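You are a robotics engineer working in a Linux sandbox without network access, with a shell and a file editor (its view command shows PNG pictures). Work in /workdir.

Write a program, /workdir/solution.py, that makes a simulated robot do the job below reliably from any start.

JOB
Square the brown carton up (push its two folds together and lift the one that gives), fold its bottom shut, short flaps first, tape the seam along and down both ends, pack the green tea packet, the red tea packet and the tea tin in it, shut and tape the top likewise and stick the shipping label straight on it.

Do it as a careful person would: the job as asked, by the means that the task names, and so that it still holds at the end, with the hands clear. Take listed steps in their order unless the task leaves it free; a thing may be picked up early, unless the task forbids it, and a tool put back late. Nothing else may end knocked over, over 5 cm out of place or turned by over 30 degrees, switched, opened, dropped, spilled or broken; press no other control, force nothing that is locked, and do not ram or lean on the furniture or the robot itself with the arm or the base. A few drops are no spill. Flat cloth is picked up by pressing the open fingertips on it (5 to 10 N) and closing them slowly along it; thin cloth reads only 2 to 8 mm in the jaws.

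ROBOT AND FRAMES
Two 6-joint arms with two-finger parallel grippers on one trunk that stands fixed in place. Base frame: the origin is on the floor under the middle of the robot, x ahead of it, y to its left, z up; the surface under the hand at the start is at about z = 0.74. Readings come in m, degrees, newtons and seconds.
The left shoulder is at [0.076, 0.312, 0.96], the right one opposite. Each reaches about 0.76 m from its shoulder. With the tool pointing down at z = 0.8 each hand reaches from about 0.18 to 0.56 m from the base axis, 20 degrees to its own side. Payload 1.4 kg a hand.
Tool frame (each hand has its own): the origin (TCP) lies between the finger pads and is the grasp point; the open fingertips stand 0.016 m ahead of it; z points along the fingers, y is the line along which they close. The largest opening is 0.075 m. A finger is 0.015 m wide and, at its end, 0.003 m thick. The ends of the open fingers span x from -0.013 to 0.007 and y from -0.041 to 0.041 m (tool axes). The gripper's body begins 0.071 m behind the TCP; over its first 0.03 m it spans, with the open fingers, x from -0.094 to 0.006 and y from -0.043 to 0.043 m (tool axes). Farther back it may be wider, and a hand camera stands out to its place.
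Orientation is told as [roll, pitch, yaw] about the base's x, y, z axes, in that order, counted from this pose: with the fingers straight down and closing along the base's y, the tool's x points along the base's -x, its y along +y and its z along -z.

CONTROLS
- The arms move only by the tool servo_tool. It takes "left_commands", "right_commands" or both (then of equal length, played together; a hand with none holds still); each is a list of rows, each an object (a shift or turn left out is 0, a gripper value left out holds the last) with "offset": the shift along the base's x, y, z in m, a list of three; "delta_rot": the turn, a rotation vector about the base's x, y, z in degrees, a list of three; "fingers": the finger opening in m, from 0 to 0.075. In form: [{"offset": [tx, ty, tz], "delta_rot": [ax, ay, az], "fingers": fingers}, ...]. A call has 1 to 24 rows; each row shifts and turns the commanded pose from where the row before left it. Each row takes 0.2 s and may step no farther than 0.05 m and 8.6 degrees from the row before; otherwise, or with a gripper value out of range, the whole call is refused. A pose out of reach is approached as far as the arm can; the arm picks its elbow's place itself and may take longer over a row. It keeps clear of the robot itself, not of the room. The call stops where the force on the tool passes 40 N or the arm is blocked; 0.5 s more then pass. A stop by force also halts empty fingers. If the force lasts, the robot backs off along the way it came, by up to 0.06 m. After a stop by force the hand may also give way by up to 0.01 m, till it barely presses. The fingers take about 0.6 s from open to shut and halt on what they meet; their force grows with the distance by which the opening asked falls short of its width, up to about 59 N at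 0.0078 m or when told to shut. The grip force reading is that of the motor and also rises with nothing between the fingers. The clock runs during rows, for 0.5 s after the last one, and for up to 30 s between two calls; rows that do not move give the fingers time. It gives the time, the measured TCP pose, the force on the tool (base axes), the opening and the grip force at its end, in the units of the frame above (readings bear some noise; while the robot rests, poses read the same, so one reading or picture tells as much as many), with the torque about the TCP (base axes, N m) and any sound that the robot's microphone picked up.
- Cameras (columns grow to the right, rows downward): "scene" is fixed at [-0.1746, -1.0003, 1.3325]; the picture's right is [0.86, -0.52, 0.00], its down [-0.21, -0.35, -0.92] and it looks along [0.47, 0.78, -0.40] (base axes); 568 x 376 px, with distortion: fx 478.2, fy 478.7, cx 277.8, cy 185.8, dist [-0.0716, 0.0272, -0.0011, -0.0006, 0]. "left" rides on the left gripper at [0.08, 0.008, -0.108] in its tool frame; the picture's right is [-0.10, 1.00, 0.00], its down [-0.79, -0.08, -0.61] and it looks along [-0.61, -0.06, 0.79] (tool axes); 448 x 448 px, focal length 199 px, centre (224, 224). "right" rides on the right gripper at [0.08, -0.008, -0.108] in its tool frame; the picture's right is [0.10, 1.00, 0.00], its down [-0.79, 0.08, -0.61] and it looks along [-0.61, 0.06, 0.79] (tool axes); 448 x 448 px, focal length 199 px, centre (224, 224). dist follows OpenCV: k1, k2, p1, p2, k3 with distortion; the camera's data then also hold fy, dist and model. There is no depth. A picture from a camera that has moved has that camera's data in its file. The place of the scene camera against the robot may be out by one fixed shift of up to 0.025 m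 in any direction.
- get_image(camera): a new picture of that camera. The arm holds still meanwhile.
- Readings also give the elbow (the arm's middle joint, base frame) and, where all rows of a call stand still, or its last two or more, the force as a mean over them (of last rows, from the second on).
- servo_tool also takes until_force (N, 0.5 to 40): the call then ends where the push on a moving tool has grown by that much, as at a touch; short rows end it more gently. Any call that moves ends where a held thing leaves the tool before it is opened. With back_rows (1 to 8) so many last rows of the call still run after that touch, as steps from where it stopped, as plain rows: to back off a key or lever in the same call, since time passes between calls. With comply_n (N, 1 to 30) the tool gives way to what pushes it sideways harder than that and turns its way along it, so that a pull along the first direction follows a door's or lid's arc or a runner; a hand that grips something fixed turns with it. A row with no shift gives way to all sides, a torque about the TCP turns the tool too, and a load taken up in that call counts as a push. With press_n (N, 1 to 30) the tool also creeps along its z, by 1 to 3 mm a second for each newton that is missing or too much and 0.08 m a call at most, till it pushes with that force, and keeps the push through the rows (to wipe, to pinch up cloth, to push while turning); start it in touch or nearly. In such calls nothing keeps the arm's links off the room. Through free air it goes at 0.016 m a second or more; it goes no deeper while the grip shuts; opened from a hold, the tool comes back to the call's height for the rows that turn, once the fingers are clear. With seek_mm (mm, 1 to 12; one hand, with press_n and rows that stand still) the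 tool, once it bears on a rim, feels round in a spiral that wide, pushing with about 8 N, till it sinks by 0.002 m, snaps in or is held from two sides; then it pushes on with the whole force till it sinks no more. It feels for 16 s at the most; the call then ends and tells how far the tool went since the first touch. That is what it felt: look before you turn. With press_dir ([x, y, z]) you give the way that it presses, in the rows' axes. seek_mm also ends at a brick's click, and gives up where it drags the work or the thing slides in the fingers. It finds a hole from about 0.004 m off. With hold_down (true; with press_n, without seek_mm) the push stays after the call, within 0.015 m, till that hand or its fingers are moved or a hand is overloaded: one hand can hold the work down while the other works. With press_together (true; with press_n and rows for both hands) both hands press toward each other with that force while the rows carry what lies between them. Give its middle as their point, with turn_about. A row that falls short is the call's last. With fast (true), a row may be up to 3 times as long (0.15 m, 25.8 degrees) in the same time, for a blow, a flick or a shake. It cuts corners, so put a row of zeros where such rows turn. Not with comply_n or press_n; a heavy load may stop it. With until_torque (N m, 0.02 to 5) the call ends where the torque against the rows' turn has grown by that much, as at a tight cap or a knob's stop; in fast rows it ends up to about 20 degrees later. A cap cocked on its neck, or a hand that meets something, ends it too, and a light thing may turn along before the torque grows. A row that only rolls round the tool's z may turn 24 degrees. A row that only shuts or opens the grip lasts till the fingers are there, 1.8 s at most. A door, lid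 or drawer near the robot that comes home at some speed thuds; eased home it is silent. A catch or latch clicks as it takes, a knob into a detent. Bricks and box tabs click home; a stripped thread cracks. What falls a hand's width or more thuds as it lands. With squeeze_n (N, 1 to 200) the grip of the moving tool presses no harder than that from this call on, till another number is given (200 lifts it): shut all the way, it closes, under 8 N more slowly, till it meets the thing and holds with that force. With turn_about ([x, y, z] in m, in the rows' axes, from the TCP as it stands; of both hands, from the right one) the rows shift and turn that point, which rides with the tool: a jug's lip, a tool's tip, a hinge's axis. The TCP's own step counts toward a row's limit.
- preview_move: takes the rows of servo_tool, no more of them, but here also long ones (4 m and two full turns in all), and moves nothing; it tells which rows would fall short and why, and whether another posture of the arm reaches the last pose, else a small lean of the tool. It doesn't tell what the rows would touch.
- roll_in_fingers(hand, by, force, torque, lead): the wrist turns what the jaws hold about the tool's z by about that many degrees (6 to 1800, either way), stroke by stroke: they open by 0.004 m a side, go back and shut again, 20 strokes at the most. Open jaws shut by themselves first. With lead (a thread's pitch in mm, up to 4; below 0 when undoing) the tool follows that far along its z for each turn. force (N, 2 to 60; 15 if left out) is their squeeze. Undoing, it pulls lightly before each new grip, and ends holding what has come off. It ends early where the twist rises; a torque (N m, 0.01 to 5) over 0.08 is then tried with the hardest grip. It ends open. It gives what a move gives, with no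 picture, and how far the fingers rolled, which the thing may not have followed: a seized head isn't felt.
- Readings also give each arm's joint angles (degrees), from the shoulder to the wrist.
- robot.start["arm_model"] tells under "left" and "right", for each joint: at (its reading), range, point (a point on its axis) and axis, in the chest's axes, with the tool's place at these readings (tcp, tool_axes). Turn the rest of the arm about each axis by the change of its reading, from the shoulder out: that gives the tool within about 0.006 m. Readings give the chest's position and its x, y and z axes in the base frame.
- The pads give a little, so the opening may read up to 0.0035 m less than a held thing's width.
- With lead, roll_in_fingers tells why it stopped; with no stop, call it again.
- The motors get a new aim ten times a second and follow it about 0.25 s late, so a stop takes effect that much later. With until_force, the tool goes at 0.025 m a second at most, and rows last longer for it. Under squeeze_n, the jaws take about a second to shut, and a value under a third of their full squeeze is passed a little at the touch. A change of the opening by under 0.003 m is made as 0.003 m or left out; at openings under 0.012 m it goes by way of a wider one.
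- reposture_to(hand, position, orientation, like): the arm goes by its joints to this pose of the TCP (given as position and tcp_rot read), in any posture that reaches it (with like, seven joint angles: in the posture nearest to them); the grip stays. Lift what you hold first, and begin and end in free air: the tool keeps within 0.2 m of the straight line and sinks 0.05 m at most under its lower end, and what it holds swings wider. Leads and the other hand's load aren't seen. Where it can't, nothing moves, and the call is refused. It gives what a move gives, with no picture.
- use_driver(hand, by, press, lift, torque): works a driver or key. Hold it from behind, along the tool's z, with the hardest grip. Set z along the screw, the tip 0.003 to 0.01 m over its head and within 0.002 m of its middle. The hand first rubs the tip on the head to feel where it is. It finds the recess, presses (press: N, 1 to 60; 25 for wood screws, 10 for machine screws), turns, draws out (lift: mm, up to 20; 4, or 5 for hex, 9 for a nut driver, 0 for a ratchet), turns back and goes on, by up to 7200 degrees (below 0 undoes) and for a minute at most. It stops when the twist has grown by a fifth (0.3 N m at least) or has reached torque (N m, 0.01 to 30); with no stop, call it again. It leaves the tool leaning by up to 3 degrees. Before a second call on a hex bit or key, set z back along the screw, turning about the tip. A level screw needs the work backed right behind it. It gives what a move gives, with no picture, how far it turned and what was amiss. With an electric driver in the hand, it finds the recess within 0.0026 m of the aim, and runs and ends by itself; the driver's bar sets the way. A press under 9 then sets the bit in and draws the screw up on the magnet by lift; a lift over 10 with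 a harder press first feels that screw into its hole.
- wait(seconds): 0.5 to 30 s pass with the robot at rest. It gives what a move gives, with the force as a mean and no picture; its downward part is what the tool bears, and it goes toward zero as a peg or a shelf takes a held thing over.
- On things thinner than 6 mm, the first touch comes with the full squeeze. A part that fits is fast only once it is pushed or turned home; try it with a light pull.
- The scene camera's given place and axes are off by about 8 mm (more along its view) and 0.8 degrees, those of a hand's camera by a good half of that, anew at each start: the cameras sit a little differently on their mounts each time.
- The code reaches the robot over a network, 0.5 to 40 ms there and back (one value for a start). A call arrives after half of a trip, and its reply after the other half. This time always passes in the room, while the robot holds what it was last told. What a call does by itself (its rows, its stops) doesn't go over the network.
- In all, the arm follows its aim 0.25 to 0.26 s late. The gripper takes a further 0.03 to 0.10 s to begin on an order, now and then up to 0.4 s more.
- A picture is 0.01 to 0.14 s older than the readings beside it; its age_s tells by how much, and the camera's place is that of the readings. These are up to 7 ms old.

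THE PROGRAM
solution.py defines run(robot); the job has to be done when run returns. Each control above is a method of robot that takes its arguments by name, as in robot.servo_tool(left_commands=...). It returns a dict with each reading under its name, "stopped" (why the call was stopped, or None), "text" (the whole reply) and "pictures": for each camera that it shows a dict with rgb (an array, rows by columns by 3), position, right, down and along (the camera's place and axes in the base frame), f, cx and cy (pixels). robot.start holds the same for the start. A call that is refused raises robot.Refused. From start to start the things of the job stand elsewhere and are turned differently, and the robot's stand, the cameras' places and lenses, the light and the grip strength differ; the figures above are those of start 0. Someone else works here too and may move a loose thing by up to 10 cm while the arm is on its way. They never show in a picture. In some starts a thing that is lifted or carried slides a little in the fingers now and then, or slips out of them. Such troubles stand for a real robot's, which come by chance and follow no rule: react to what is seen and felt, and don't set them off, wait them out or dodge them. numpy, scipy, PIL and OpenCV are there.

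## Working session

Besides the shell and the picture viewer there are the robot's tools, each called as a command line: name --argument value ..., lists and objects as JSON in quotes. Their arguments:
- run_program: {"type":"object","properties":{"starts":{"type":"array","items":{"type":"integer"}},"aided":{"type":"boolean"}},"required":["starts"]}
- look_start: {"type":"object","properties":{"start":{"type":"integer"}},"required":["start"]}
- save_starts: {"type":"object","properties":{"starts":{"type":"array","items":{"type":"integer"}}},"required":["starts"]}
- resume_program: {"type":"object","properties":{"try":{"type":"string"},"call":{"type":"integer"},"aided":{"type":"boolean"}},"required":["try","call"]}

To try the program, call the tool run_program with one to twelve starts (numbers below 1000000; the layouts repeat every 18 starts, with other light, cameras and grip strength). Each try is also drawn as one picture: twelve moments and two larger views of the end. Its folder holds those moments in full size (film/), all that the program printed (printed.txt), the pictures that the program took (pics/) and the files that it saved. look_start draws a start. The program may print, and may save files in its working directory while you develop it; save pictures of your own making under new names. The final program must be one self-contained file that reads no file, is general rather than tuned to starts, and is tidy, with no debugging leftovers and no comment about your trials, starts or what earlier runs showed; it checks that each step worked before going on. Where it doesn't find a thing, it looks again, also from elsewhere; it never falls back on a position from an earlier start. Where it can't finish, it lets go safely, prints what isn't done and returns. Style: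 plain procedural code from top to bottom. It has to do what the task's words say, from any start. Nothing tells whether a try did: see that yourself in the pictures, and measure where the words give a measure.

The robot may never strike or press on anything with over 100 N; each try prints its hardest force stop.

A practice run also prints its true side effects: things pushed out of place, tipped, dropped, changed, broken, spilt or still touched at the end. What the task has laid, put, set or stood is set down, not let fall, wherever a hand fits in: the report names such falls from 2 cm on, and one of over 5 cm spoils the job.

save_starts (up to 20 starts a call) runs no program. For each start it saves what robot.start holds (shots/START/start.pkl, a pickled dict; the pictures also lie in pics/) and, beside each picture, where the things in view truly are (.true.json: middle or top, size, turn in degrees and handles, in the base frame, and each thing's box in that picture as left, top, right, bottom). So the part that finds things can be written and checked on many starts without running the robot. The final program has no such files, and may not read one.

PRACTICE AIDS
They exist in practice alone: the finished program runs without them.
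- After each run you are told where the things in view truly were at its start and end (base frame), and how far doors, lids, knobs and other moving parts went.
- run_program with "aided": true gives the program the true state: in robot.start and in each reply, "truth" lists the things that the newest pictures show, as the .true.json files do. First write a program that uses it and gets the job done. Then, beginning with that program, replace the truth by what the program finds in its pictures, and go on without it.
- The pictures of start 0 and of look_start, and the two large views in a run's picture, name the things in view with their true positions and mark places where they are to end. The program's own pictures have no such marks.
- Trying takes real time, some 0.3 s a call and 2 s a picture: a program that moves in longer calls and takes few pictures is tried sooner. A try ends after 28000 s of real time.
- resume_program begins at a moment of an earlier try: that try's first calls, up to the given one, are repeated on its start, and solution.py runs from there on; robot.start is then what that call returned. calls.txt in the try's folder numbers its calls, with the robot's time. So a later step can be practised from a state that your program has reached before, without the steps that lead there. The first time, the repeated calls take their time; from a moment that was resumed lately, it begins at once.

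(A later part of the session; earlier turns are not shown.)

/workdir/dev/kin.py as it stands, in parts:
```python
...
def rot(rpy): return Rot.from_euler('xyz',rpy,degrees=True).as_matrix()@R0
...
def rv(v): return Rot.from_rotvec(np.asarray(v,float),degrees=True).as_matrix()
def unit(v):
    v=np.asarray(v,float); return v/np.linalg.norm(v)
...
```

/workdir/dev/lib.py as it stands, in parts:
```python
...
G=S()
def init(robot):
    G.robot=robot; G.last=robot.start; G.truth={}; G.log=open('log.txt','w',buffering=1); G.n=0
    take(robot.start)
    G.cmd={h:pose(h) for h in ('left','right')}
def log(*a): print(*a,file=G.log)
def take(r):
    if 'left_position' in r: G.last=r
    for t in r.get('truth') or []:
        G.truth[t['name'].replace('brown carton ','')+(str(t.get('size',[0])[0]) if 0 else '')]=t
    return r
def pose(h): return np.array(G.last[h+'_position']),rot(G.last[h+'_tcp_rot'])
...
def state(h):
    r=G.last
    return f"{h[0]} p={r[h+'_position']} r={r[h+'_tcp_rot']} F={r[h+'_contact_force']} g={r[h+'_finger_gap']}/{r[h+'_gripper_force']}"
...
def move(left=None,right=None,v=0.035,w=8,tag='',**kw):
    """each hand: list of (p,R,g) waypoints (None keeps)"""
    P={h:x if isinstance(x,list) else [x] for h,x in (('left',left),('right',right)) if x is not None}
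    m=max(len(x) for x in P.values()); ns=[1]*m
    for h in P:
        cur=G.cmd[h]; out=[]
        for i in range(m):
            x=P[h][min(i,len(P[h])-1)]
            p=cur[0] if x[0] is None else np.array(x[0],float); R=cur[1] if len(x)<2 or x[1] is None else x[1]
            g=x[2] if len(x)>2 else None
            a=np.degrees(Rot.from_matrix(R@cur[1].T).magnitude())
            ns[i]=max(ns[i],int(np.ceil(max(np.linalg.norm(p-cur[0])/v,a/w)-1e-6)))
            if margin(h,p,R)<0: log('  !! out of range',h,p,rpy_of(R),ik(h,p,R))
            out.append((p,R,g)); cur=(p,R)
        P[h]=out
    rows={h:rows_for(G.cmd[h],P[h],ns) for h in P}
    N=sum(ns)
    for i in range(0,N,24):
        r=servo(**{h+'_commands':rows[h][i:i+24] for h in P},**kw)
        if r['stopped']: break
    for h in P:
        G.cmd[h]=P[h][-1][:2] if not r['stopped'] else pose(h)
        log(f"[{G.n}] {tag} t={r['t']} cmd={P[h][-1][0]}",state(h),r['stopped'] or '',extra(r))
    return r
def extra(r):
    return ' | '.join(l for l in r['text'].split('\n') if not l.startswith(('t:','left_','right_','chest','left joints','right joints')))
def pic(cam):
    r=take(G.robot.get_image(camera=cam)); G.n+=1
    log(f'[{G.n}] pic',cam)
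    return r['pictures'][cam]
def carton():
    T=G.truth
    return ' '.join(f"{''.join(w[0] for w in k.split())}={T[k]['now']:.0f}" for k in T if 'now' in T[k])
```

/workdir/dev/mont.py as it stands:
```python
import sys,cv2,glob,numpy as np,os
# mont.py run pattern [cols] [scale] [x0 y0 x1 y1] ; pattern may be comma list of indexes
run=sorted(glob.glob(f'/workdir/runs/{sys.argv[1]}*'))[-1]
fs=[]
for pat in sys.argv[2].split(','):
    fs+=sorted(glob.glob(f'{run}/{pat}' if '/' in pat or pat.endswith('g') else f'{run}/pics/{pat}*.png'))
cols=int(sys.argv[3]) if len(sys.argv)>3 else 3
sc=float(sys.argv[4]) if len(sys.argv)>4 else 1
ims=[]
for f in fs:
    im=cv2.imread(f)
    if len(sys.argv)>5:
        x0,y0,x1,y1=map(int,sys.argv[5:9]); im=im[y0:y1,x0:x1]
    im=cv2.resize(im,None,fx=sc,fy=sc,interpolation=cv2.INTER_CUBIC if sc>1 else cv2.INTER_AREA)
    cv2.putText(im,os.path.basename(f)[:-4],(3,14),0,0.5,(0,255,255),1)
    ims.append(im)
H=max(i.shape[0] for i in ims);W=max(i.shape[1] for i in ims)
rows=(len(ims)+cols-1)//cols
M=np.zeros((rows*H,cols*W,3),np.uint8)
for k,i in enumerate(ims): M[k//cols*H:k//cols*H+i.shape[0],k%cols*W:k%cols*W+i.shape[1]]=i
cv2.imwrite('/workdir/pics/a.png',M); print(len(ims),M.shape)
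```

View /workdir/pics/a.png

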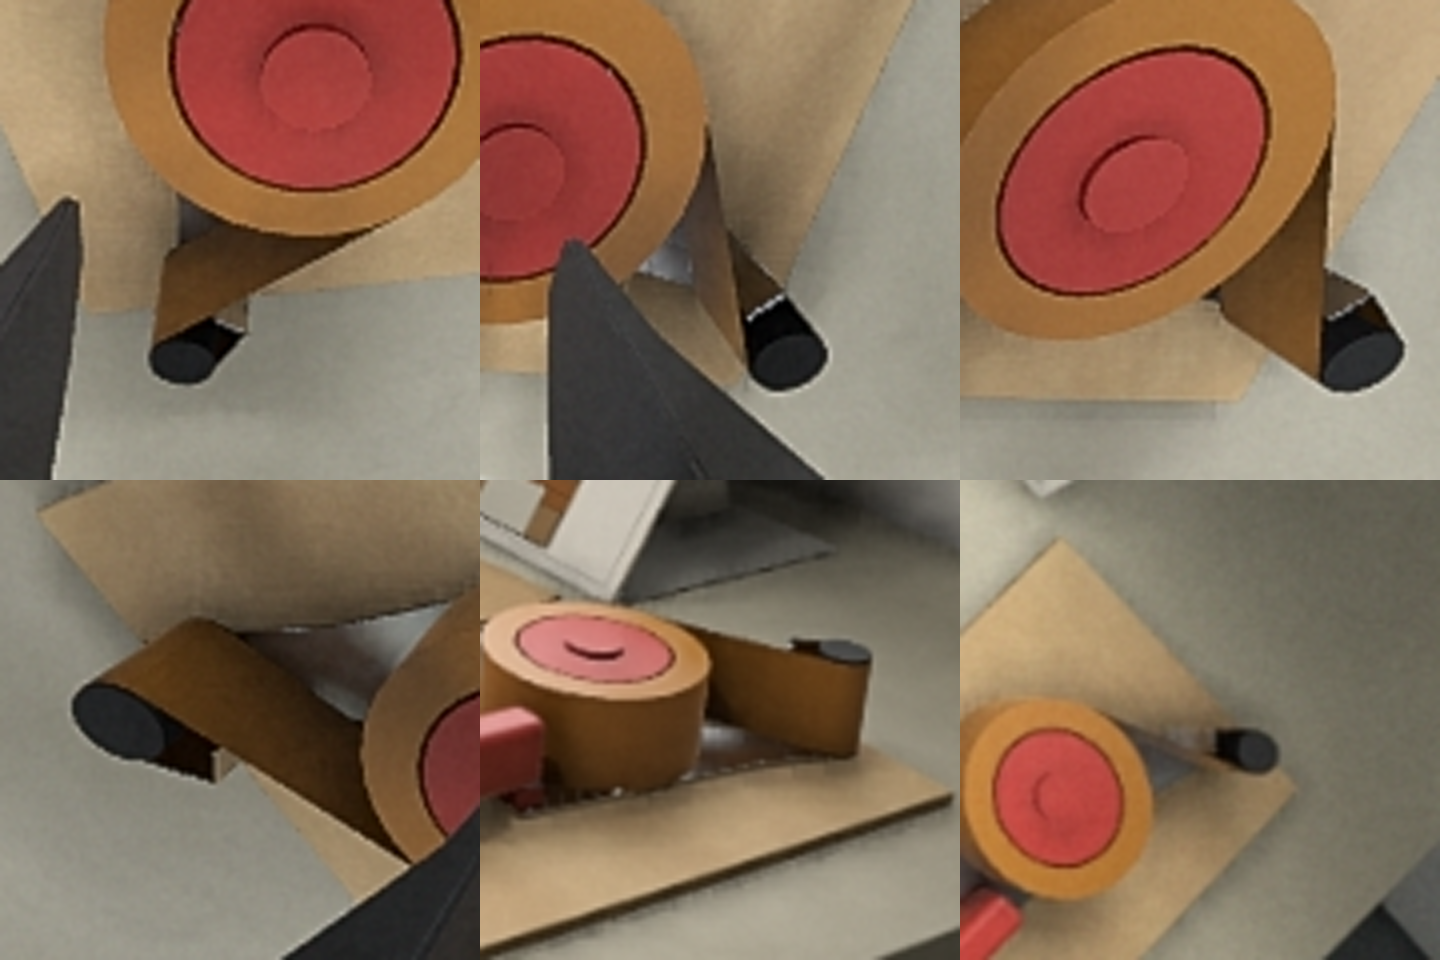

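```bash
cd /workdir; python3 - <<'EOF'
s=open('dev/lib.py').read()
s=s.replace("""def extra(r):
    return ' | '.join(l for l in r['text'].split('\\n') if not l.startswith(('t:','left_','right_','chest','left joints','right joints')))""",
"""def extra(r):
    return ' | '.join(l[:150] for l in r['text'].split('\\n') if not l.startswith(('t:','left_','right_','chest','left joints','right joints','stops so far','stopped in')))+' '+carton()""")
s=s.replace("state(h),r['stopped'] or '',extra(r))","state(h),(r['stopped'] or '')[:90],extra(r) if h==list(P)[-1] else '')")
s=s.replace("""return ' '.join(f"{''.join(w[0] for w in k.split())}={T[k]['now']:.0f}" for k in T if 'now' in T[k])""",
"""return ' '.join(f"{''.join(w[0] for w in k.split())}={T[k]['now']:.0f}" for k in sorted(T) if 'now' in T[k] and abs(T[k]['now'])>0.7 and k not in ('back wall','right wall'))+' C='+str([T.get('brown carton',{}).get(k) for k in ('centre','yaw','tilt')])""")
s=s.replace("    for t in r.get('truth') or []:","    if r.get('truth'): G.truth={}\n    for t in r.get('truth') or []:")
open('dev/lib.py','w').write(s)
EOF
cat > solution.py <<'EOF'
import sys; sys.path.insert(0,'/workdir/dev')
from lib import *
def tip(p,R,g=None): return (np.array(p)-R[:,2]*0.016,R,g)
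def run(robot):
    init(robot)
    RL=rot([-35,-15,0]); RR=rot([25,0,0])
    move(left=tip([0.43,-0.01,0.85],RL,0.0),right=tip([0.43,-0.415,0.85],RR,0.0),squeeze_n=10)
    move(left=tip([0.43,-0.02,0.76],RL),right=tip([0.43,-0.415,0.76],RR))
    move(left=tip([0.43,-0.02,0.738],RL),right=tip([0.43,-0.415,0.741],RR),v=0.01)
    pic('scene');pic('left');pic('right')
    move(left=tip([0.43,-0.03,0.738],RL),right=tip([0.43,-0.40,0.741],RR),v=0.01)
    for y,z in ((-0.395,0.741),(-0.39,0.742),(-0.385,0.745),(-0.382,0.752),(-0.38,0.76)):
        move(right=tip([0.43,y,z],RR))
    pic('scene')
    for a in (20,30,45,60,75,90):
        t=np.radians(a)
        move(right=tip([0.43,-0.246-0.15*np.cos(t)+0.005,0.743+0.15*np.sin(t)-0.025],RR),v=0.02)
    pic('scene')
    move(right=tip([0.43,-0.32,0.87],RR),v=0.02)
    move(right=(None,None))
    pic('scene')
EOF
```

```text
(no output)
```

run_program --starts '[0]' --aided true

```text
start 0: the program ran to its end; ended at 19 s after 23 calls; force stops 0; side effects: none; picture: runs/005_start0/film.png
truly, at the start (base frame, m): brown carton middle [0.43, -0.141, 0.742], turned -91.0 degrees; tea packet middle [0.379, 0.246, 0.768], turned -91.0 degrees; brown carton inside top [0.385, -0.141, 0.818], turned -91.0 degrees; tea packet middle [0.376, 0.084, 0.768], turned -91.0 degrees; tea tin middle [0.378, 0.165, 0.768], turned -91.0 degrees; shipping label middle [0.548, 0.162, 0.823], turned -91.0 degrees; brown carton left bottom flap middle [0.345, -0.11, 0.748], turned to 0.0 degrees (shut 90.0, open 0.0); brown carton front bottom flap middle [0.341, -0.14, 0.742], turned to 0.0 degrees (shut 90.0, open 0.0); brown carton left wall middle [0.43, -0.111, 0.748], turned to 2.0 degrees (shut 90.0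, open 0.0); brown carton back bottom flap middle [0.339, -0.29, 0.751], turned to 0.0 degrees (shut 90.0, open 0.0); brown carton left top flap middle [0.515, -0.112, 0.748], turned to 0.0 degrees (shut 90.0, open 0.0); brown carton back wall middle [0.427, -0.291, 0.751], turned to 178.0 degrees (shut 90.0, open 0.0); brown carton right bottom flap middle [0.342, -0.32, 0.744], turned to -0.0 degrees (shut 90.0, open 0.0); brown carton front top flap middle [0.519, -0.143, 0.742], turned to 0.0 degrees (shut 90.0, open 0.0); brown carton right wall middle [0.427, -0.321, 0.744], turned to 2.0 degrees (shut 90.0, open 0.0); brown carton back top flap middle [0.516, -0.292, 0.751], turned to 0.0 degrees (shut 90.0, open 0.0)
truly, at the end (base frame, m): brown carton middle [0.43, -0.141, 0.742], turned -91.0 degrees; tea packet middle [0.379, 0.246, 0.768], turned -91.0 degrees; brown carton inside top [0.385, -0.141, 0.818], turned -91.0 degrees; tea packet middle [0.376, 0.084, 0.768], turned -91.0 degrees; tea tin middle [0.378, 0.165, 0.768], turned -91.0 degrees; shipping label middle [0.548, 0.162, 0.823], turned -91.0 degrees; brown carton left wall middle [0.43, -0.111, 0.748], turned to 2.0 degrees (shut 90.0, open 0.0); brown carton left bottom flap middle [0.345, -0.11, 0.748], turned to 0.0 degrees (shut 90.0, open 0.0); brown carton left top flap middle [0.515, -0.112, 0.748], turned to 0.0 degrees (shut 90.0, open 0.0); brown carton back wall middle [0.427, -0.291, 0.751], turned to 178.0 degrees (shut 90.0, open 0.0); brown carton right wall middle [0.427, -0.321, 0.744], turned to 2.0 degrees (shut 90.0, open 0.0); brown carton front bottom flap middle [0.341, -0.14, 0.742], turned to 0.0 degrees (shut 90.0, open 0.0); brown carton back top flap middle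 [0.516, -0.292, 0.751], turned to 0.0 degrees (shut 90.0, open 0.0); brown carton right top flap middle [0.512, -0.323, 0.744], turned to -0.0 degrees (shut 90.0, open 0.0); brown carton front top flap middle [0.519, -0.143, 0.742], turned to 0.0 degrees (shut 90.0, open 0.0); brown carton right bottom flap middle [0.342, -0.32, 0.744], turned to -0.0 degrees (shut 90.0, open 0.0)
truly, parts that move: brown carton left bottom flap turns from 90 (shut) to 0 (open) degrees: 0 at the start, 0 to 0 on the way, 0 at the end; brown carton front bottom flap turns from 90 (shut) to 0 (open) degrees: 0 at the start, 0 to 0 on the way, 0 at the end; brown carton left wall turns from 90 (shut) to 0 (open) degrees: 2 at the start, 2 to 2 on the way, 2 at the end; brown carton back bottom flap turns from 90 (shut) to 0 (open) degrees: 0 at the start, 0 to 0 on the way, 0 at the end; brown carton left top flap turns from 90 (shut) to 0 (open) degrees: 0 at the start, 0 to 0 on the way, 0 at the end; brown carton back wall turns from 90 (shut) to 0 (open) degrees: 178 at the start, 178 to 178 on the way, 178 at the end; brown carton right bottom flap turns from 90 (shut) to 0 (open) degrees: -0 at the start, -0 to -0 on the way, -0 at the end; brown carton front top flap turns from 90 (shut) to 0 (open) degrees: 0 at the start, 0 to 0 on the way, 0 at the end
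```

```bash
cd /workdir; cut -c1-260 runs/005_start0/log.txt; python3 dev/mont.py 005 '0*[1-9]*_*' 3 1
```

```text
[1]  t=4.0 cmd=[ 0.4266 -0.0008  0.8627] l p=[0.4261, 0.0017, 0.8629] r=[-34.2, -15.0, -0.5] F=[-2.2, 1.0, 1.3] g=0.0152/0.5  
[1]  t=4.0 cmd=[ 0.43   -0.4218  0.8645] r p=[0.4318, -0.4243, 0.8636] r=[24.4, 0.1, -0.5] F=[-5.3, 2.5, 0.3] g=0.0181/0.0   lw=2 C=[[0.43, -0.141, 0.742], -91.0, 0]
[2]  t=5.4 cmd=[ 0.4266 -0.0108  0.7727] l p=[0.425, -0.0089, 0.7732] r=[-34.7, -14.9, -0.6] F=[0.5, 1.1, 2.8] g=0.0/0.0  
[2]  t=5.4 cmd=[ 0.43   -0.4218  0.7745] r p=[0.4284, -0.4222, 0.7742] r=[25.2, 0.9, -0.3] F=[0.8, -1.5, 3.6] g=0.0/0.0   lw=2 C=[[0.43, -0.141, 0.742], -91.0, 0]
[3]  t=6.5 cmd=[ 0.4266 -0.0108  0.7507] l p=[0.4236, -0.0094, 0.7566] r=[-35.4, -14.1, -0.4] F=[-4.4, 10.7, 15.5] g=0.0/0.0  
[3]  t=6.5 cmd=[ 0.43   -0.4218  0.7555] r p=[0.4272, -0.4157, 0.7676] r=[27.1, 0.6, -0.1] F=[-4.5, 1.3, 15.8] g=0.0/0.1   lw=2 C=[[0.43, -0.141, 0.742], -91.0, 0]
[4] pic scene
[5] pic left
[6] pic right
[7]  t=7.5 cmd=[ 0.4266 -0.0208  0.7507] l p=[0.4226, -0.0118, 0.7564] r=[-34.4, -13.5, -0.8] F=[-5.6, 18.5, 21.9] g=0.0004/1.2  
[7]  t=7.5 cmd=[ 0.43   -0.4068  0.7555] r p=[0.4275, -0.4066, 0.7661] r=[26.4, -0.1, 0.0] F=[-0.1, -6.0, 17.0] g=0.0/0.0   lw=2 C=[[0.43, -0.141, 0.742], -91.0, 0]
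[8]  t=8.2 cmd=[ 0.43   -0.4018  0.7555] r p=[0.4281, -0.4028, 0.7654] r=[26.1, -0.1, -0.1] F=[-2.5, -6.3, 16.4] g=0.0/0.0   lw=2 C=[[0.43, -0.141, 0.742], -91.0, 0]
[9]  t=8.9 cmd=[ 0.43   -0.3968  0.7565] r p=[0.4293, -0.3977, 0.7647] r=[25.8, -0.3, 0.0] F=[-0.8, -4.7, 16.3] g=0.0/0.1   lw=2 C=[[0.43, -0.141, 0.742], -91.0, 0]
[10]  t=9.6 cmd=[ 0.43   -0.3918  0.7595] r p=[0.429, -0.3923, 0.7647] r=[25.8, -0.1, 0.0] F=[0.0, -5.5, 11.6] g=0.0/0.0   lw=2 C=[[0.43, -0.141, 0.742], -91.0, 0]
[11]  t=10.3 cmd=[ 0.43   -0.3888  0.7665] r p=[0.4295, -0.3883, 0.7655] r=[25.7, -0.2, 0.2] F=[2.1, -2.8, 1.9] g=0.0/0.0   lw=2 C=[[0.43, -0.141, 0.742], -91.0, 0]
[12]  t=11.2 cmd=[ 0.43   -0.3868  0.7745] r p=[0.4304, -0.3861, 0.7697] r=[25.5, -0.4, 0.3] F=[3.4, -1.9, -2.1] g=0.0/0.1   lw=2 C=[[0.43, -0.141, 0.742], -91.0, 0]
[13] pic scene
[14]  t=12.0 cmd=[ 0.43   -0.3887  0.7838] r p=[0.4288, -0.3881, 0.7793] r=[25.5, -0.3, 0.0] F=[1.2, -0.1, -2.3] g=0.0/0.0   lw=2 C=[[0.43, -0.141, 0.742], -91.0, 0]
[15]  t=12.9 cmd=[ 0.43   -0.3777  0.8075] r p=[0.4301, -0.3798, 0.8049] r=[25.3, -0.7, 0.4] F=[5.0, -2.5, -2.2] g=0.0/0.0   lw=2 C=[[0.43, -0.141, 0.742], -91.0, 0]
[16]  t=13.8 cmd=[ 0.43   -0.3538  0.8386] r p=[0.4312, -0.3566, 0.8351] r=[24.9, -0.6, 0.6] F=[4.7, -1.6, -1.3] g=0.0/0.0   lw=2 C=[[0.43, -0.141, 0.742], -91.0, 0]
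[17]  t=14.7 cmd=[ 0.43   -0.3228  0.8624] r p=[0.4287, -0.3249, 0.8612] r=[24.7, -0.4, 0.7] F=[4.9, -1.5, -0.7] g=0.0/0.1   lw=2 C=[[0.43, -0.141, 0.742], -91.0, 0]
[18]  t=15.6 cmd=[ 0.43   -0.2866  0.8774] r p=[0.4277, -0.2889, 0.8756] r=[24.8, 0.2, 0.8] F=[6.4, -0.7, -0.6] g=0.0/0.0   lw=2 C=[[0.43, -0.141, 0.742], -91.0, 0]
[19]  t=16.5 cmd=[ 0.43   -0.2478  0.8825] r p=[0.4279, -0.2491, 0.8797] r=[24.7, 0.3, 0.8] F=[5.2, -0.7, 0.0] g=0.0/0.0   lw=2 C=[[0.43, -0.141, 0.742], -91.0, 0]
[20] pic scene
[21]  t=17.9 cmd=[ 0.43   -0.3268  0.8845] r p=[0.4307, -0.3255, 0.8846] r=[25.1, -0.5, -0.8] F=[-5.8, 1.5, -0.8] g=0.0/0.1   lw=2 C=[[0.43, -0.141, 0.742], -91.0, 0]
[22]  t=18.6 cmd=[ 0.43   -0.3268  0.8845] r p=[0.4293, -0.3265, 0.8844] r=[25.2, -0.3, -0.4] F=[-4.9, 1.5, 0.0] g=0.0/0.0   lw=2 C=[[0.43, -0.141, 0.742], -91.0, 0]
[23] pic scene
6 (896, 1704, 3)
```

View /workdir/pics/a.png

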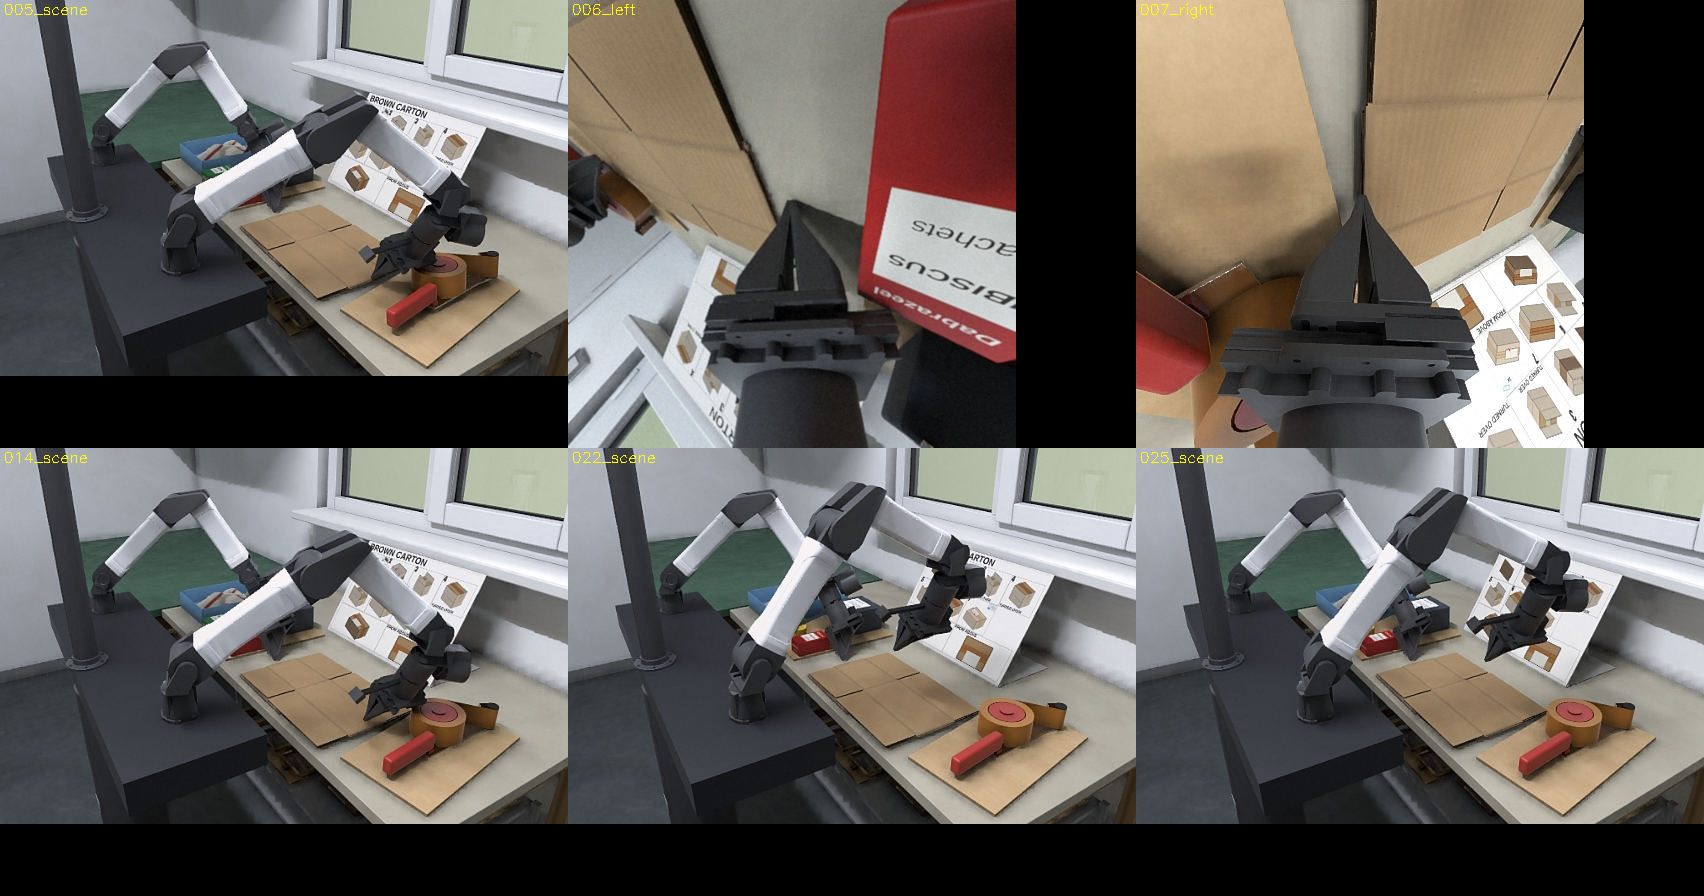

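```bash
cd /workdir; python3 - <<'EOF'
s=open('dev/lib.py').read()
s+='''
def tip(p,R,g=None): return (np.array(p,float)-R[:,2]*0.016,R,g)
def tippos(h):
    p,R=pose(h); return p+R[:,2]*0.016
def rel(h,d=(0,0,0),g=None): return (G.cmd[h][0]+np.array(d,float),G.cmd[h][1],g)
def touch(h,d,f=6,tag='touch'):
    p0,R=G.cmd[h]; d=np.array(d,float)
    r=move(**{h:(p0+d,R)},until_force=f,v=0.005,tag=tag)
    if r['stopped']:
        u=unit(d); G.cmd[h]=(p0+u*((pose(h)[0]-p0)@u),R)
    return r
'''
open('dev/lib.py','w').write(s)
EOF
cat > solution.py <<'EOF'
import sys; sys.path.insert(0,'/workdir/dev')
from lib import *
def run(robot):
    init(robot)
    RL=rot([-25,-20,0]); RR=rot([12,-25,0])
    move(left=tip([0.43,-0.01,0.85],RL,0.0),right=tip([0.42,-0.41,0.85],RR,0.0),squeeze_n=10)
    move(left=tip([0.43,-0.025,0.76],RL),right=tip([0.42,-0.405,0.765],RR))
    touch('left',[0,0,-0.03]);touch('right',[0,0,-0.03])
    move(left=rel('left',[0,0,-0.003]),right=rel('right',[0,0,0.001]))
    pic('scene');pic('right')
    for k in range(5):
        move(right=rel('right',[0,0.005,0]))
    pic('scene');pic('left');pic('right')
    for k in range(4):
        move(right=rel('right',[0,0.002,0.005]))
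    pic('scene')
    y0=-0.236
    for a in (20,30,45,60,75,90):
        t=np.radians(a)
        move(right=tip([0.42,y0-0.15*np.cos(t)+0.005,0.743+0.15*np.sin(t)-0.025],RR),v=0.02)
    pic('scene')
    move(right=tip([0.42,-0.32,0.87],RR),v=0.02)
    move(right=(None,None))
    pic('scene')
EOF
```

```text
(no output)
```

run_program --starts '[0]' --aided true

```text
start 0: the program ran to its end; ended at 24 s after 30 calls; force stops 0; side effects: order carton left is still touched; order carton right is still touched; picture: runs/006_start0/film.png
truly, at the start (base frame, m): brown carton middle [0.43, -0.141, 0.742], turned -91.0 degrees; tea packet middle [0.379, 0.246, 0.768], turned -91.0 degrees; brown carton inside top [0.385, -0.141, 0.818], turned -91.0 degrees; tea packet middle [0.376, 0.084, 0.768], turned -91.0 degrees; tea tin middle [0.378, 0.165, 0.768], turned -91.0 degrees; shipping label middle [0.548, 0.162, 0.823], turned -91.0 degrees; brown carton left bottom flap middle [0.345, -0.11, 0.748], turned to 0.0 degrees (shut 90.0, open 0.0); brown carton front bottom flap middle [0.341, -0.14, 0.742], turned to 0.0 degrees (shut 90.0, open 0.0); brown carton left wall middle [0.43, -0.111, 0.748], turned to 2.0 degrees (shut 90.0, open 0.0); brown carton back bottom flap middle [0.339, -0.29, 0.751], turned to 0.0 degrees (shut 90.0, open 0.0); brown carton left top flap middle [0.515, -0.112, 0.748], turned to 0.0 degrees (shut 90.0, open 0.0); brown carton back wall middle [0.427, -0.291, 0.751], turned to 178.0 degrees (shut 90.0, open 0.0); brown carton right bottom flap middle [0.342, -0.32, 0.744], turned to -0.0 degrees (shut 90.0, open 0.0); brown carton front top flap middle [0.519, -0.143, 0.742], turned to 0.0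 degrees (shut 90.0, open 0.0); brown carton right wall middle [0.427, -0.321, 0.744], turned to 2.0 degrees (shut 90.0, open 0.0); brown carton back top flap middle [0.516, -0.292, 0.751], turned to 0.0 degrees (shut 90.0, open 0.0)
truly, at the end (base frame, m): brown carton middle [0.438, -0.109, 0.777], turned -90.0 degrees; tea packet middle [0.379, 0.246, 0.768], turned -91.0 degrees; brown carton inside top [0.393, -0.083, 0.849], turned -90.0 degrees; tea packet middle [0.376, 0.084, 0.768], turned -91.0 degrees; tea tin middle [0.378, 0.165, 0.768], turned -91.0 degrees; shipping label middle [0.548, 0.162, 0.823], turned -91.0 degrees; brown carton left wall middle [0.438, -0.078, 0.773], turned to 2.2 degrees (shut 90.0, open 0.0); brown carton right wall middle [0.438, -0.277, 0.84], turned to 2.1 degrees (shut 90.0, open 0.0); brown carton left bottom flap middle [0.353, -0.078, 0.773], turned to 0.0 degrees (shut 90.0, open 0.0); brown carton right bottom flap middle [0.353, -0.277, 0.84], turned to -0.0 degrees (shut 90.0, open 0.0); brown carton back wall middle [0.438, -0.247, 0.836], turned to 177.9 degrees (shut 90.0, open 0.0); brown carton left top flap middle [0.523, -0.078, 0.773], turned to 0.0 degrees (shut 90.0, open 0.0); brown carton right top flap middle [0.523, -0.277, 0.84], turned to -0.0 degrees (shut 90.0, open 0.0); brown carton front bottom flap middle [0.349, -0.109, 0.777], turned to 0.0 degrees (shut 90.0, open 0.0); brown carton back bottom flap middle [0.349, -0.247, 0.836], turned to 0.0 degrees (shut 90.0, open 0.0); brown carton back top flap middle [0.527, -0.247, 0.836], turned to 0.0 degrees (shut 90.0, open 0.0)
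truly, parts that move: brown carton left bottom flap turns from 90 (shut) to 0 (open) degrees: 0 at the start, 0 to 0 on the way, 0 at the end; brown carton front bottom flap turns from 90 (shut) to 0 (open) degrees: 0 at the start, 0 to 0 on the way, 0 at the end; brown carton left wall turns from 90 (shut) to 0 (open) degrees: 2 at the start, 2 to 2.2 on the way, 2.2 at the end; brown carton back bottom flap turns from 90 (shut) to 0 (open) degrees: 0 at the start, 0 to 0 on the way, 0 at the end; brown carton left top flap turns from 90 (shut) to 0 (open) degrees: 0 at the start, 0 to 0 on the way, 0 at the end; brown carton back wall turns from 90 (shut) to 0 (open) degrees: 178 at the start, 177.9 to 178 on the way, 177.9 at the end; brown carton right bottom flap turns from 90 (shut) to 0 (open) degrees: -0 at the start, -0 to -0 on the way, -0 at the end; brown carton front top flap turns from 90 (shut) to 0 (open) degrees: 0 at the start, 0 to 0 on the way, 0 at the end
```

```bash
cd /workdir; cut -c1-220 runs/006_start0/log.txt; python3 dev/mont.py 006 '0*[1-9]*_*' 3 0.9 60 0 568 376
```

```text
[1]  t=3.9 cmd=[ 0.425  -0.0032  0.8636] l p=[0.4229, -0.0031, 0.866] r=[-24.9, -19.7, -0.7] F=[-3.8, 2.5, 1.0] g=0.0181/0.1  
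[1]  t=3.9 cmd=[ 0.4134 -0.4133  0.8642] r p=[0.4123, -0.4131, 0.8637] r=[11.9, -24.2, -0.6] F=[-3.4, 1.4, 0.7] g=0.0178/0.0   lw=2 C=[[0.43, -0.141, 0.742], -91.0, 0]
[2]  t=5.0 cmd=[ 0.425  -0.0182  0.7736] l p=[0.4193, -0.0159, 0.7742] r=[-24.3, -18.9, -0.6] F=[0.7, 0.9, 2.3] g=0.0/0.0  
[2]  t=5.0 cmd=[ 0.4134 -0.4083  0.7792] r p=[0.4093, -0.4057, 0.7778] r=[12.3, -23.7, 0.1] F=[-0.8, -0.7, 1.1] g=0.0/0.0   lw=2 C=[[0.43, -0.141, 0.742], -91.0, 0]
[3] touch t=6.6 cmd=[ 0.425  -0.0182  0.7436] l p=[0.4223, -0.0188, 0.7603] r=[-25.1, -19.4, -0.4] F=[1.9, 1.6, 3.0] g=0.0/0.0 stopped in row 5 (left hand): the force on the tool changed by as much as was asked; the c  l
[4] touch t=8.5 cmd=[ 0.4134 -0.4083  0.7492] r p=[0.4121, -0.4067, 0.7562] r=[12.4, -24.3, 0.1] F=[-3.5, 0.8, 2.6] g=0.0/0.0 stopped in row 6 (right hand): the force on the tool changed by as much as was asked; the   lw
[5]  t=9.2 cmd=[ 0.425  -0.0182  0.7573] l p=[0.4222, -0.0185, 0.76] r=[-25.0, -19.4, -0.4] F=[-0.9, 2.0, 4.3] g=0.0/0.0  
[5]  t=9.2 cmd=[ 0.4134 -0.4083  0.7572] r p=[0.4122, -0.4067, 0.7567] r=[12.1, -24.4, 0.3] F=[2.2, -2.5, 1.1] g=0.0/0.1   lw=2 C=[[0.43, -0.141, 0.742], -91.0, 0]
[6] pic scene
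[7] pic right
[8]  t=10.0 cmd=[ 0.4134 -0.4033  0.7572] r p=[0.4126, -0.4058, 0.7567] r=[11.2, -24.5, 0.8] F=[1.9, -4.6, 0.8] g=0.0/0.7   lw=2 C=[[0.43, -0.141, 0.742], -91.0, 0]
[9]  t=10.7 cmd=[ 0.4134 -0.3983  0.7572] r p=[0.4126, -0.4049, 0.7565] r=[9.7, -24.5, 1.5] F=[-0.5, -6.0, 6.7] g=0.0004/1.0   lw=2 C=[[0.43, -0.141, 0.742], -91.0, 0]
[10]  t=11.4 cmd=[ 0.4134 -0.3933  0.7572] r p=[0.4128, -0.4038, 0.7565] r=[8.6, -24.2, 1.9] F=[-0.3, -7.6, 6.5] g=0.0004/2.4   lw=2 C=[[0.43, -0.141, 0.742], -91.0, 0]
[11]  t=12.2 cmd=[ 0.4134 -0.3883  0.7572] r p=[0.4128, -0.4029, 0.7565] r=[7.5, -24.3, 2.2] F=[-2.3, -8.2, 10.6] g=0.0004/2.5   lw=2 C=[[0.43, -0.141, 0.742], -91.0, 0]
[12]  t=12.9 cmd=[ 0.4134 -0.3833  0.7572] r p=[0.4131, -0.4019, 0.7565] r=[6.2, -24.1, 2.6] F=[-2.9, -9.6, 13.1] g=0.0004/2.3   lw=2 C=[[0.43, -0.141, 0.742], -91.0, 0]
[13] pic scene
[14] pic left
[15] pic right
[16]  t=13.6 cmd=[ 0.4134 -0.3813  0.7622] r p=[0.4141, -0.3887, 0.7582] r=[9.4, -24.7, 1.5] F=[3.0, -2.9, -2.3] g=0.0/0.0   lw=2 C=[[0.431, -0.126, 0.742], -91.0, 0]
[17]  t=14.3 cmd=[ 0.4134 -0.3793  0.7672] r p=[0.4159, -0.3881, 0.7638] r=[9.2, -25.2, 1.6] F=[0.0, -3.4, -2.2] g=0.0/0.1   lw=2 C=[[0.432, -0.126, 0.743], -91.0, 1]
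[18]  t=15.1 cmd=[ 0.4134 -0.3773  0.7722] r p=[0.4172, -0.3873, 0.7687] r=[8.8, -25.4, 2.0] F=[-0.3, -4.3, -3.2] g=0.0/0.0   lw=2 C=[[0.432, -0.126, 0.745], -90.0, 2]
[19]  t=15.8 cmd=[ 0.4134 -0.3753  0.7772] r p=[0.4186, -0.3865, 0.7749] r=[8.3, -25.8, 2.2] F=[2.9, -5.3, -2.0] g=0.0/0.2   lw=2 C=[[0.433, -0.126, 0.747], -90.0, 3]
[20] pic scene
[21]  t=16.5 cmd=[ 0.4134 -0.3753  0.7835] r p=[0.4185, -0.3863, 0.7804] r=[8.1, -25.7, 2.3] F=[0.1, -4.2, -3.0] g=0.0/0.1   lw=2 C=[[0.432, -0.126, 0.748], -90.0, 3]
[22]  t=17.4 cmd=[ 0.4134 -0.3642  0.8072] r p=[0.4219, -0.3818, 0.8039] r=[5.9, -26.3, 3.1] F=[0.3, -7.2, -2.1] g=0.0/0.0   lw=2 C=[[0.433, -0.125, 0.755], -90.0, 7]
[23]  t=18.4 cmd=[ 0.4134 -0.3404  0.8383] r p=[0.4266, -0.372, 0.8372] r=[1.7, -27.4, 4.5] F=[-0.6, -11.5, 0.6] g=0.0/0.0   lw=2 C=[[0.435, -0.122, 0.764], -89.0, 12]
[24]  t=19.3 cmd=[ 0.4134 -0.3093  0.8621] r p=[0.4339, -0.3559, 0.8658] r=[-4.1, -28.8, 6.4] F=[0.6, -18.2, 3.3] g=0.0/0.2   lw=2 C=[[0.438, -0.117, 0.772], -88.0, 17]
[25]  t=20.2 cmd=[ 0.4134 -0.2731  0.8771] r p=[0.4416, -0.3404, 0.8878] r=[-11.1, -30.4, 8.4] F=[0.9, -26.9, 8.6] g=0.0/0.1   lw=2 C=[[0.441, -0.112, 0.779], -86.0, 21]
[26]  t=21.6 cmd=[ 0.4134 -0.2343  0.8822] r p=[0.4484, -0.3357, 0.9063] r=[-22.3, -31.5, 11.0] F=[0.8, -5.4, 2.1] g=0.0/0.0 stopped in row 2 (right hand): the arm was blocked (hand on something outside); the comman  lw=
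[27] pic scene
[28]  t=23.1 cmd=[ 0.4134 -0.3233  0.8842] r p=[0.4248, -0.3491, 0.8799] r=[3.3, -27.6, 2.5] F=[-3.4, -9.3, 3.5] g=0.0/0.1   lw=2 C=[[0.438, -0.109, 0.777], -90.0, 20]
[29]  t=23.8 cmd=[ 0.4134 -0.3233  0.8842] r p=[0.4249, -0.3489, 0.88] r=[3.4, -27.4, 2.5] F=[-2.8, -9.1, 2.7] g=0.0/0.0   lw=2 C=[[0.438, -0.109, 0.777], -90.0, 20]
[30] pic scene
8 (1014, 1371, 3)
```

View /workdir/pics/a.png

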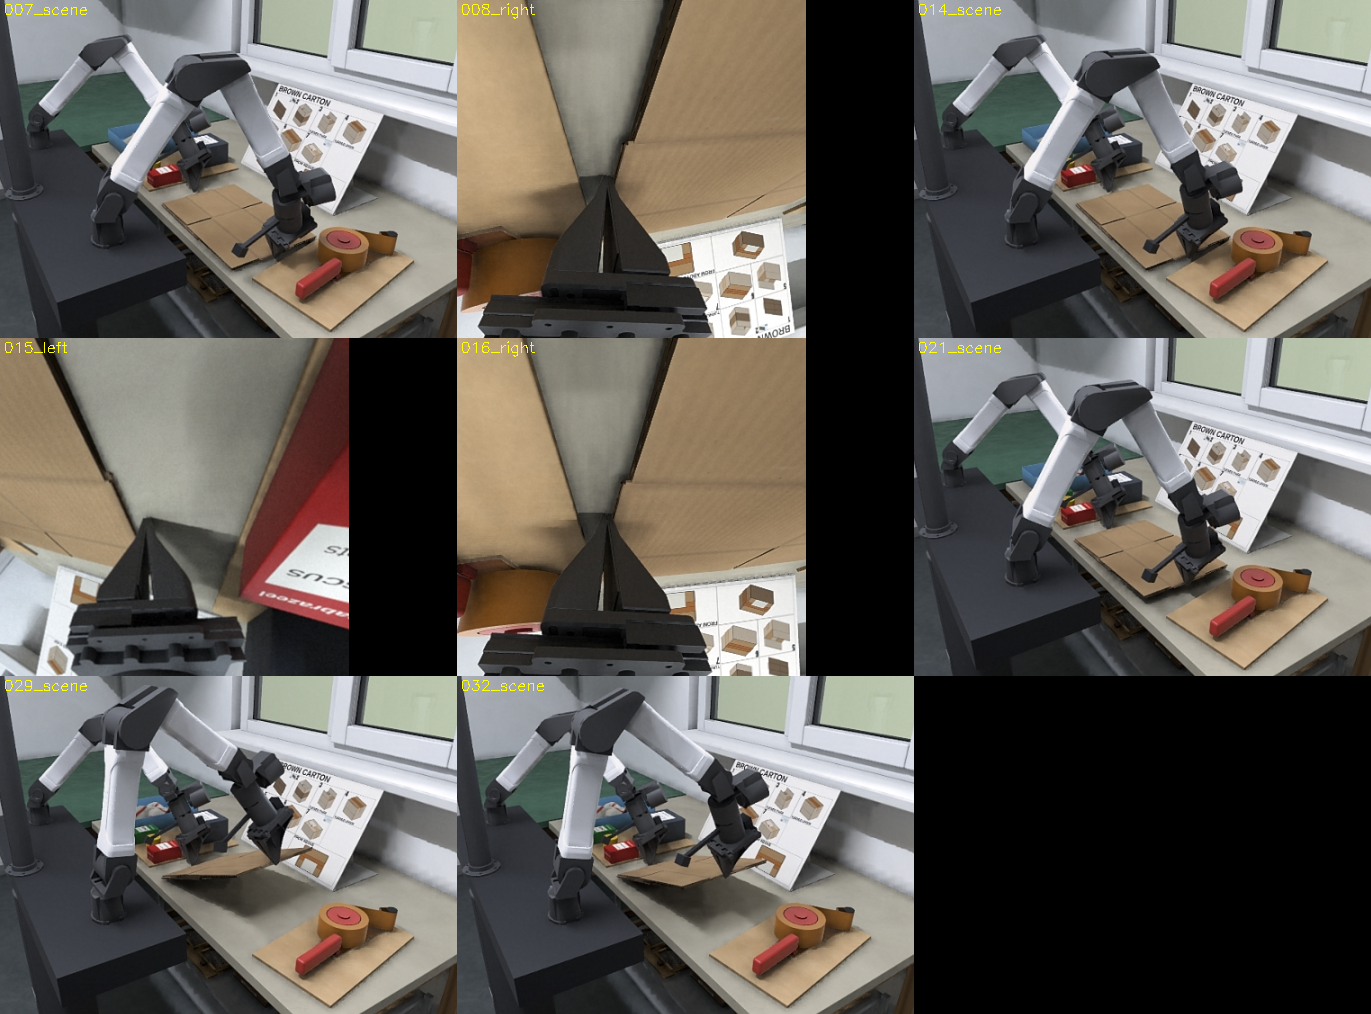

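```bash
cd /workdir; sed -i "s/{T\[k\]\['now'\]:.0f}/{T[k]['now']:.1f}/" dev/lib.py; cat >> dev/lib.py <<'EOF'
def hold_true(h,p,R,it=2,**kw):
    """command so that the measured rotation is R"""
    pass
EOF
cat > solution.py <<'EOF'
import sys; sys.path.insert(0,'/workdir/dev')
from lib import *
def run(robot):
    init(robot)
    D=rot([0,-10,0])
    move(left=tip([0.40,0.0,0.87],rot([-25,-20,0]),0.0),right=tip([0.45,-0.216,0.80],D,0.075),squeeze_n=10)
    move(right=tip([0.45,-0.216,0.765],D))
    touch('right',[0,0,-0.03]); move(right=rel('right',[0,0,-0.002]))
    move(right=rel('right',[-0.07,0,0]),v=0.015)
    move(right=rel('right',[0,0,0.06],0.0))
    for rl,rr,hl,hr in ((12,12,0.0,0.003),(35,38,0.002,0.006),(35,38,0.0,0.001)):
        pic('scene')
        c=np.array(G.truth['brown carton']['centre']); a=np.radians(G.truth['brown carton']['yaw']); u=np.array([np.cos(a),np.sin(a),0])
        A=c-0.105*u; C=c+0.255*u
        log('====',rl,rr,hl,hr,A,C)
        RL=rot([-rl,-15,0]); RR=rot([rr,-15,0])
        move(left=tip(A+[0,0.012,0.06],RL),right=tip(C+[0,-0.012,0.06],RR))
        move(left=tip(A+[0,0.012,0.018],RL),right=tip(C+[0,-0.012,0.018],RR))
        touch('left',[0,0,-0.03]);touch('right',[0,0,-0.03])
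        move(left=rel('left',[0,0,hl+0.003]),right=rel('right',[0,0,hr+0.003]))
        move(left=rel('left',[0,-0.012,0]),right=rel('right',[0,0.012,0]))
        pic('left');pic('right')
        for k in range(8):
            for h in ('left','right'):
                s=1 if h=='right' else -1
            def nxt(h,s,Rd):
                p,R=G.cmd[h]; pm,Rm=pose(h)
                e=Rot.from_matrix(Rd@Rm.T).as_rotvec(degrees=True)
                return (p+[0,s*0.008,0],rv(e*0.9)@R)
            r=move(left=nxt('left',-1,RL),right=nxt('right',1,RR))
            if r['stopped'] or G.truth['left wall']['now']>8: break
        pic('left');pic('right');pic('scene')
        if G.truth['left wall']['now']>8: break
        move(left=(pose('left')[0]+[0,0.015,0.002],RL),right=(pose('right')[0]+[0,-0.015,0.002],RR))
        move(left=rel('left',[0,0,0.06]),right=rel('right',[0,0,0.06]))
EOF
```

```text
(no output)
```

run_program --starts '[0]' --aided true

```text
start 0: the program ran to its end; ended at 52 s after 67 calls; force stops 2, the hardest at 42 N; side effects: none; picture: runs/007_start0/film.png
truly, at the start (base frame, m): brown carton middle [0.43, -0.141, 0.742], turned -91.0 degrees; tea packet middle [0.379, 0.246, 0.768], turned -91.0 degrees; brown carton inside top [0.385, -0.141, 0.818], turned -91.0 degrees; tea packet middle [0.376, 0.084, 0.768], turned -91.0 degrees; tea tin middle [0.378, 0.165, 0.768], turned -91.0 degrees; shipping label middle [0.548, 0.162, 0.823], turned -91.0 degrees; brown carton left bottom flap middle [0.345, -0.11, 0.748], turned to 0.0 degrees (shut 90.0, open 0.0); brown carton front bottom flap middle [0.341, -0.14, 0.742], turned to 0.0 degrees (shut 90.0, open 0.0); brown carton left wall middle [0.43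, -0.111, 0.748], turned to 2.0 degrees (shut 90.0, open 0.0); brown carton back bottom flap middle [0.339, -0.29, 0.751], turned to 0.0 degrees (shut 90.0, open 0.0); brown carton left top flap middle [0.515, -0.112, 0.748], turned to 0.0 degrees (shut 90.0, open 0.0); brown carton back wall middle [0.427, -0.291, 0.751], turned to 178.0 degrees (shut 90.0, open 0.0); brown carton right bottom flap middle [0.342, -0.32, 0.744], turned to -0.0 degrees (shut 90.0, open 0.0); brown carton front top flap middle [0.519, -0.143, 0.742], turned to 0.0 degrees (shut 90.0, open 0.0); brown carton right wall middle [0.427, -0.321, 0.744], turned to 2.0 degrees (shut 90.0, open 0.0); brown carton back top flap middle [0.516, -0.292, 0.751], turned to 0.0 degrees (shut 90.0, open 0.0)
truly, at the end (base frame, m): brown carton middle [0.369, -0.13, 0.742], turned -91.0 degrees; tea packet middle [0.379, 0.246, 0.768], turned -91.0 degrees; brown carton inside top [0.324, -0.129, 0.818], turned -91.0 degrees; tea packet middle [0.376, 0.084, 0.768], turned -91.0 degrees; tea tin middle [0.378, 0.165, 0.768], turned -91.0 degrees; shipping label middle [0.548, 0.162, 0.823], turned -91.0 degrees; brown carton left wall middle [0.369, -0.1, 0.748], turned to 2.0 degrees (shut 90.0, open 0.0); brown carton right wall middle [0.365, -0.31, 0.744], turned to 2.0 degrees (shut 90.0, open 0.0); brown carton left bottom flap middle [0.284, -0.098, 0.748], turned to 0.2 degrees (shut 90.0, open 0.0); brown carton back wall middle [0.366, -0.279, 0.751], turned to 178.0 degrees (shut 90.0, open 0.0); brown carton left top flap middle [0.454, -0.101, 0.749], turned to -0.6 degrees (shut 90.0, open 0.0); brown carton right top flap middle [0.45, -0.311, 0.744], turned to 0.2 degrees (shut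 90.0, open 0.0); brown carton right bottom flap middle [0.28, -0.308, 0.744], turned to 0.0 degrees (shut 90.0, open 0.0); brown carton front bottom flap middle [0.28, -0.128, 0.742], turned to 0.2 degrees (shut 90.0, open 0.0); brown carton back top flap middle [0.455, -0.281, 0.751], turned to 0.2 degrees (shut 90.0, open 0.0); brown carton back bottom flap middle [0.277, -0.278, 0.751], turned to 0.4 degrees (shut 90.0, open 0.0)
truly, parts that move: brown carton left bottom flap turns from 90 (shut) to 0 (open) degrees: 0 at the start, 0 to 0.2 on the way, 0.2 at the end; brown carton front bottom flap turns from 90 (shut) to 0 (open) degrees: 0 at the start, -0.1 to 0.2 on the way, 0.2 at the end; brown carton left wall turns from 90 (shut) to 0 (open) degrees: 2 at the start, 2 to 2 on the way, 2 at the end; brown carton back bottom flap turns from 90 (shut) to 0 (open) degrees: 0 at the start, 0 to 0.4 on the way, 0.4 at the end; brown carton left top flap turns from 90 (shut) to 0 (open) degrees: 0 at the start, -0.6 to 0 on the way, -0.6 at the end; brown carton back wall turns from 90 (shut) to 0 (open) degrees: 178 at the start, 178 to 178 on the way, 178 at the end; brown carton right bottom flap turns from 90 (shut) to 0 (open) degrees: -0 at the start, -0.1 to -0 on the way, 0 at the end; brown carton front top flap turns from 90 (shut) to 0 (open) degrees: 0 at the start, 0 to 0.9 on the way, 0.9 at the end
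```

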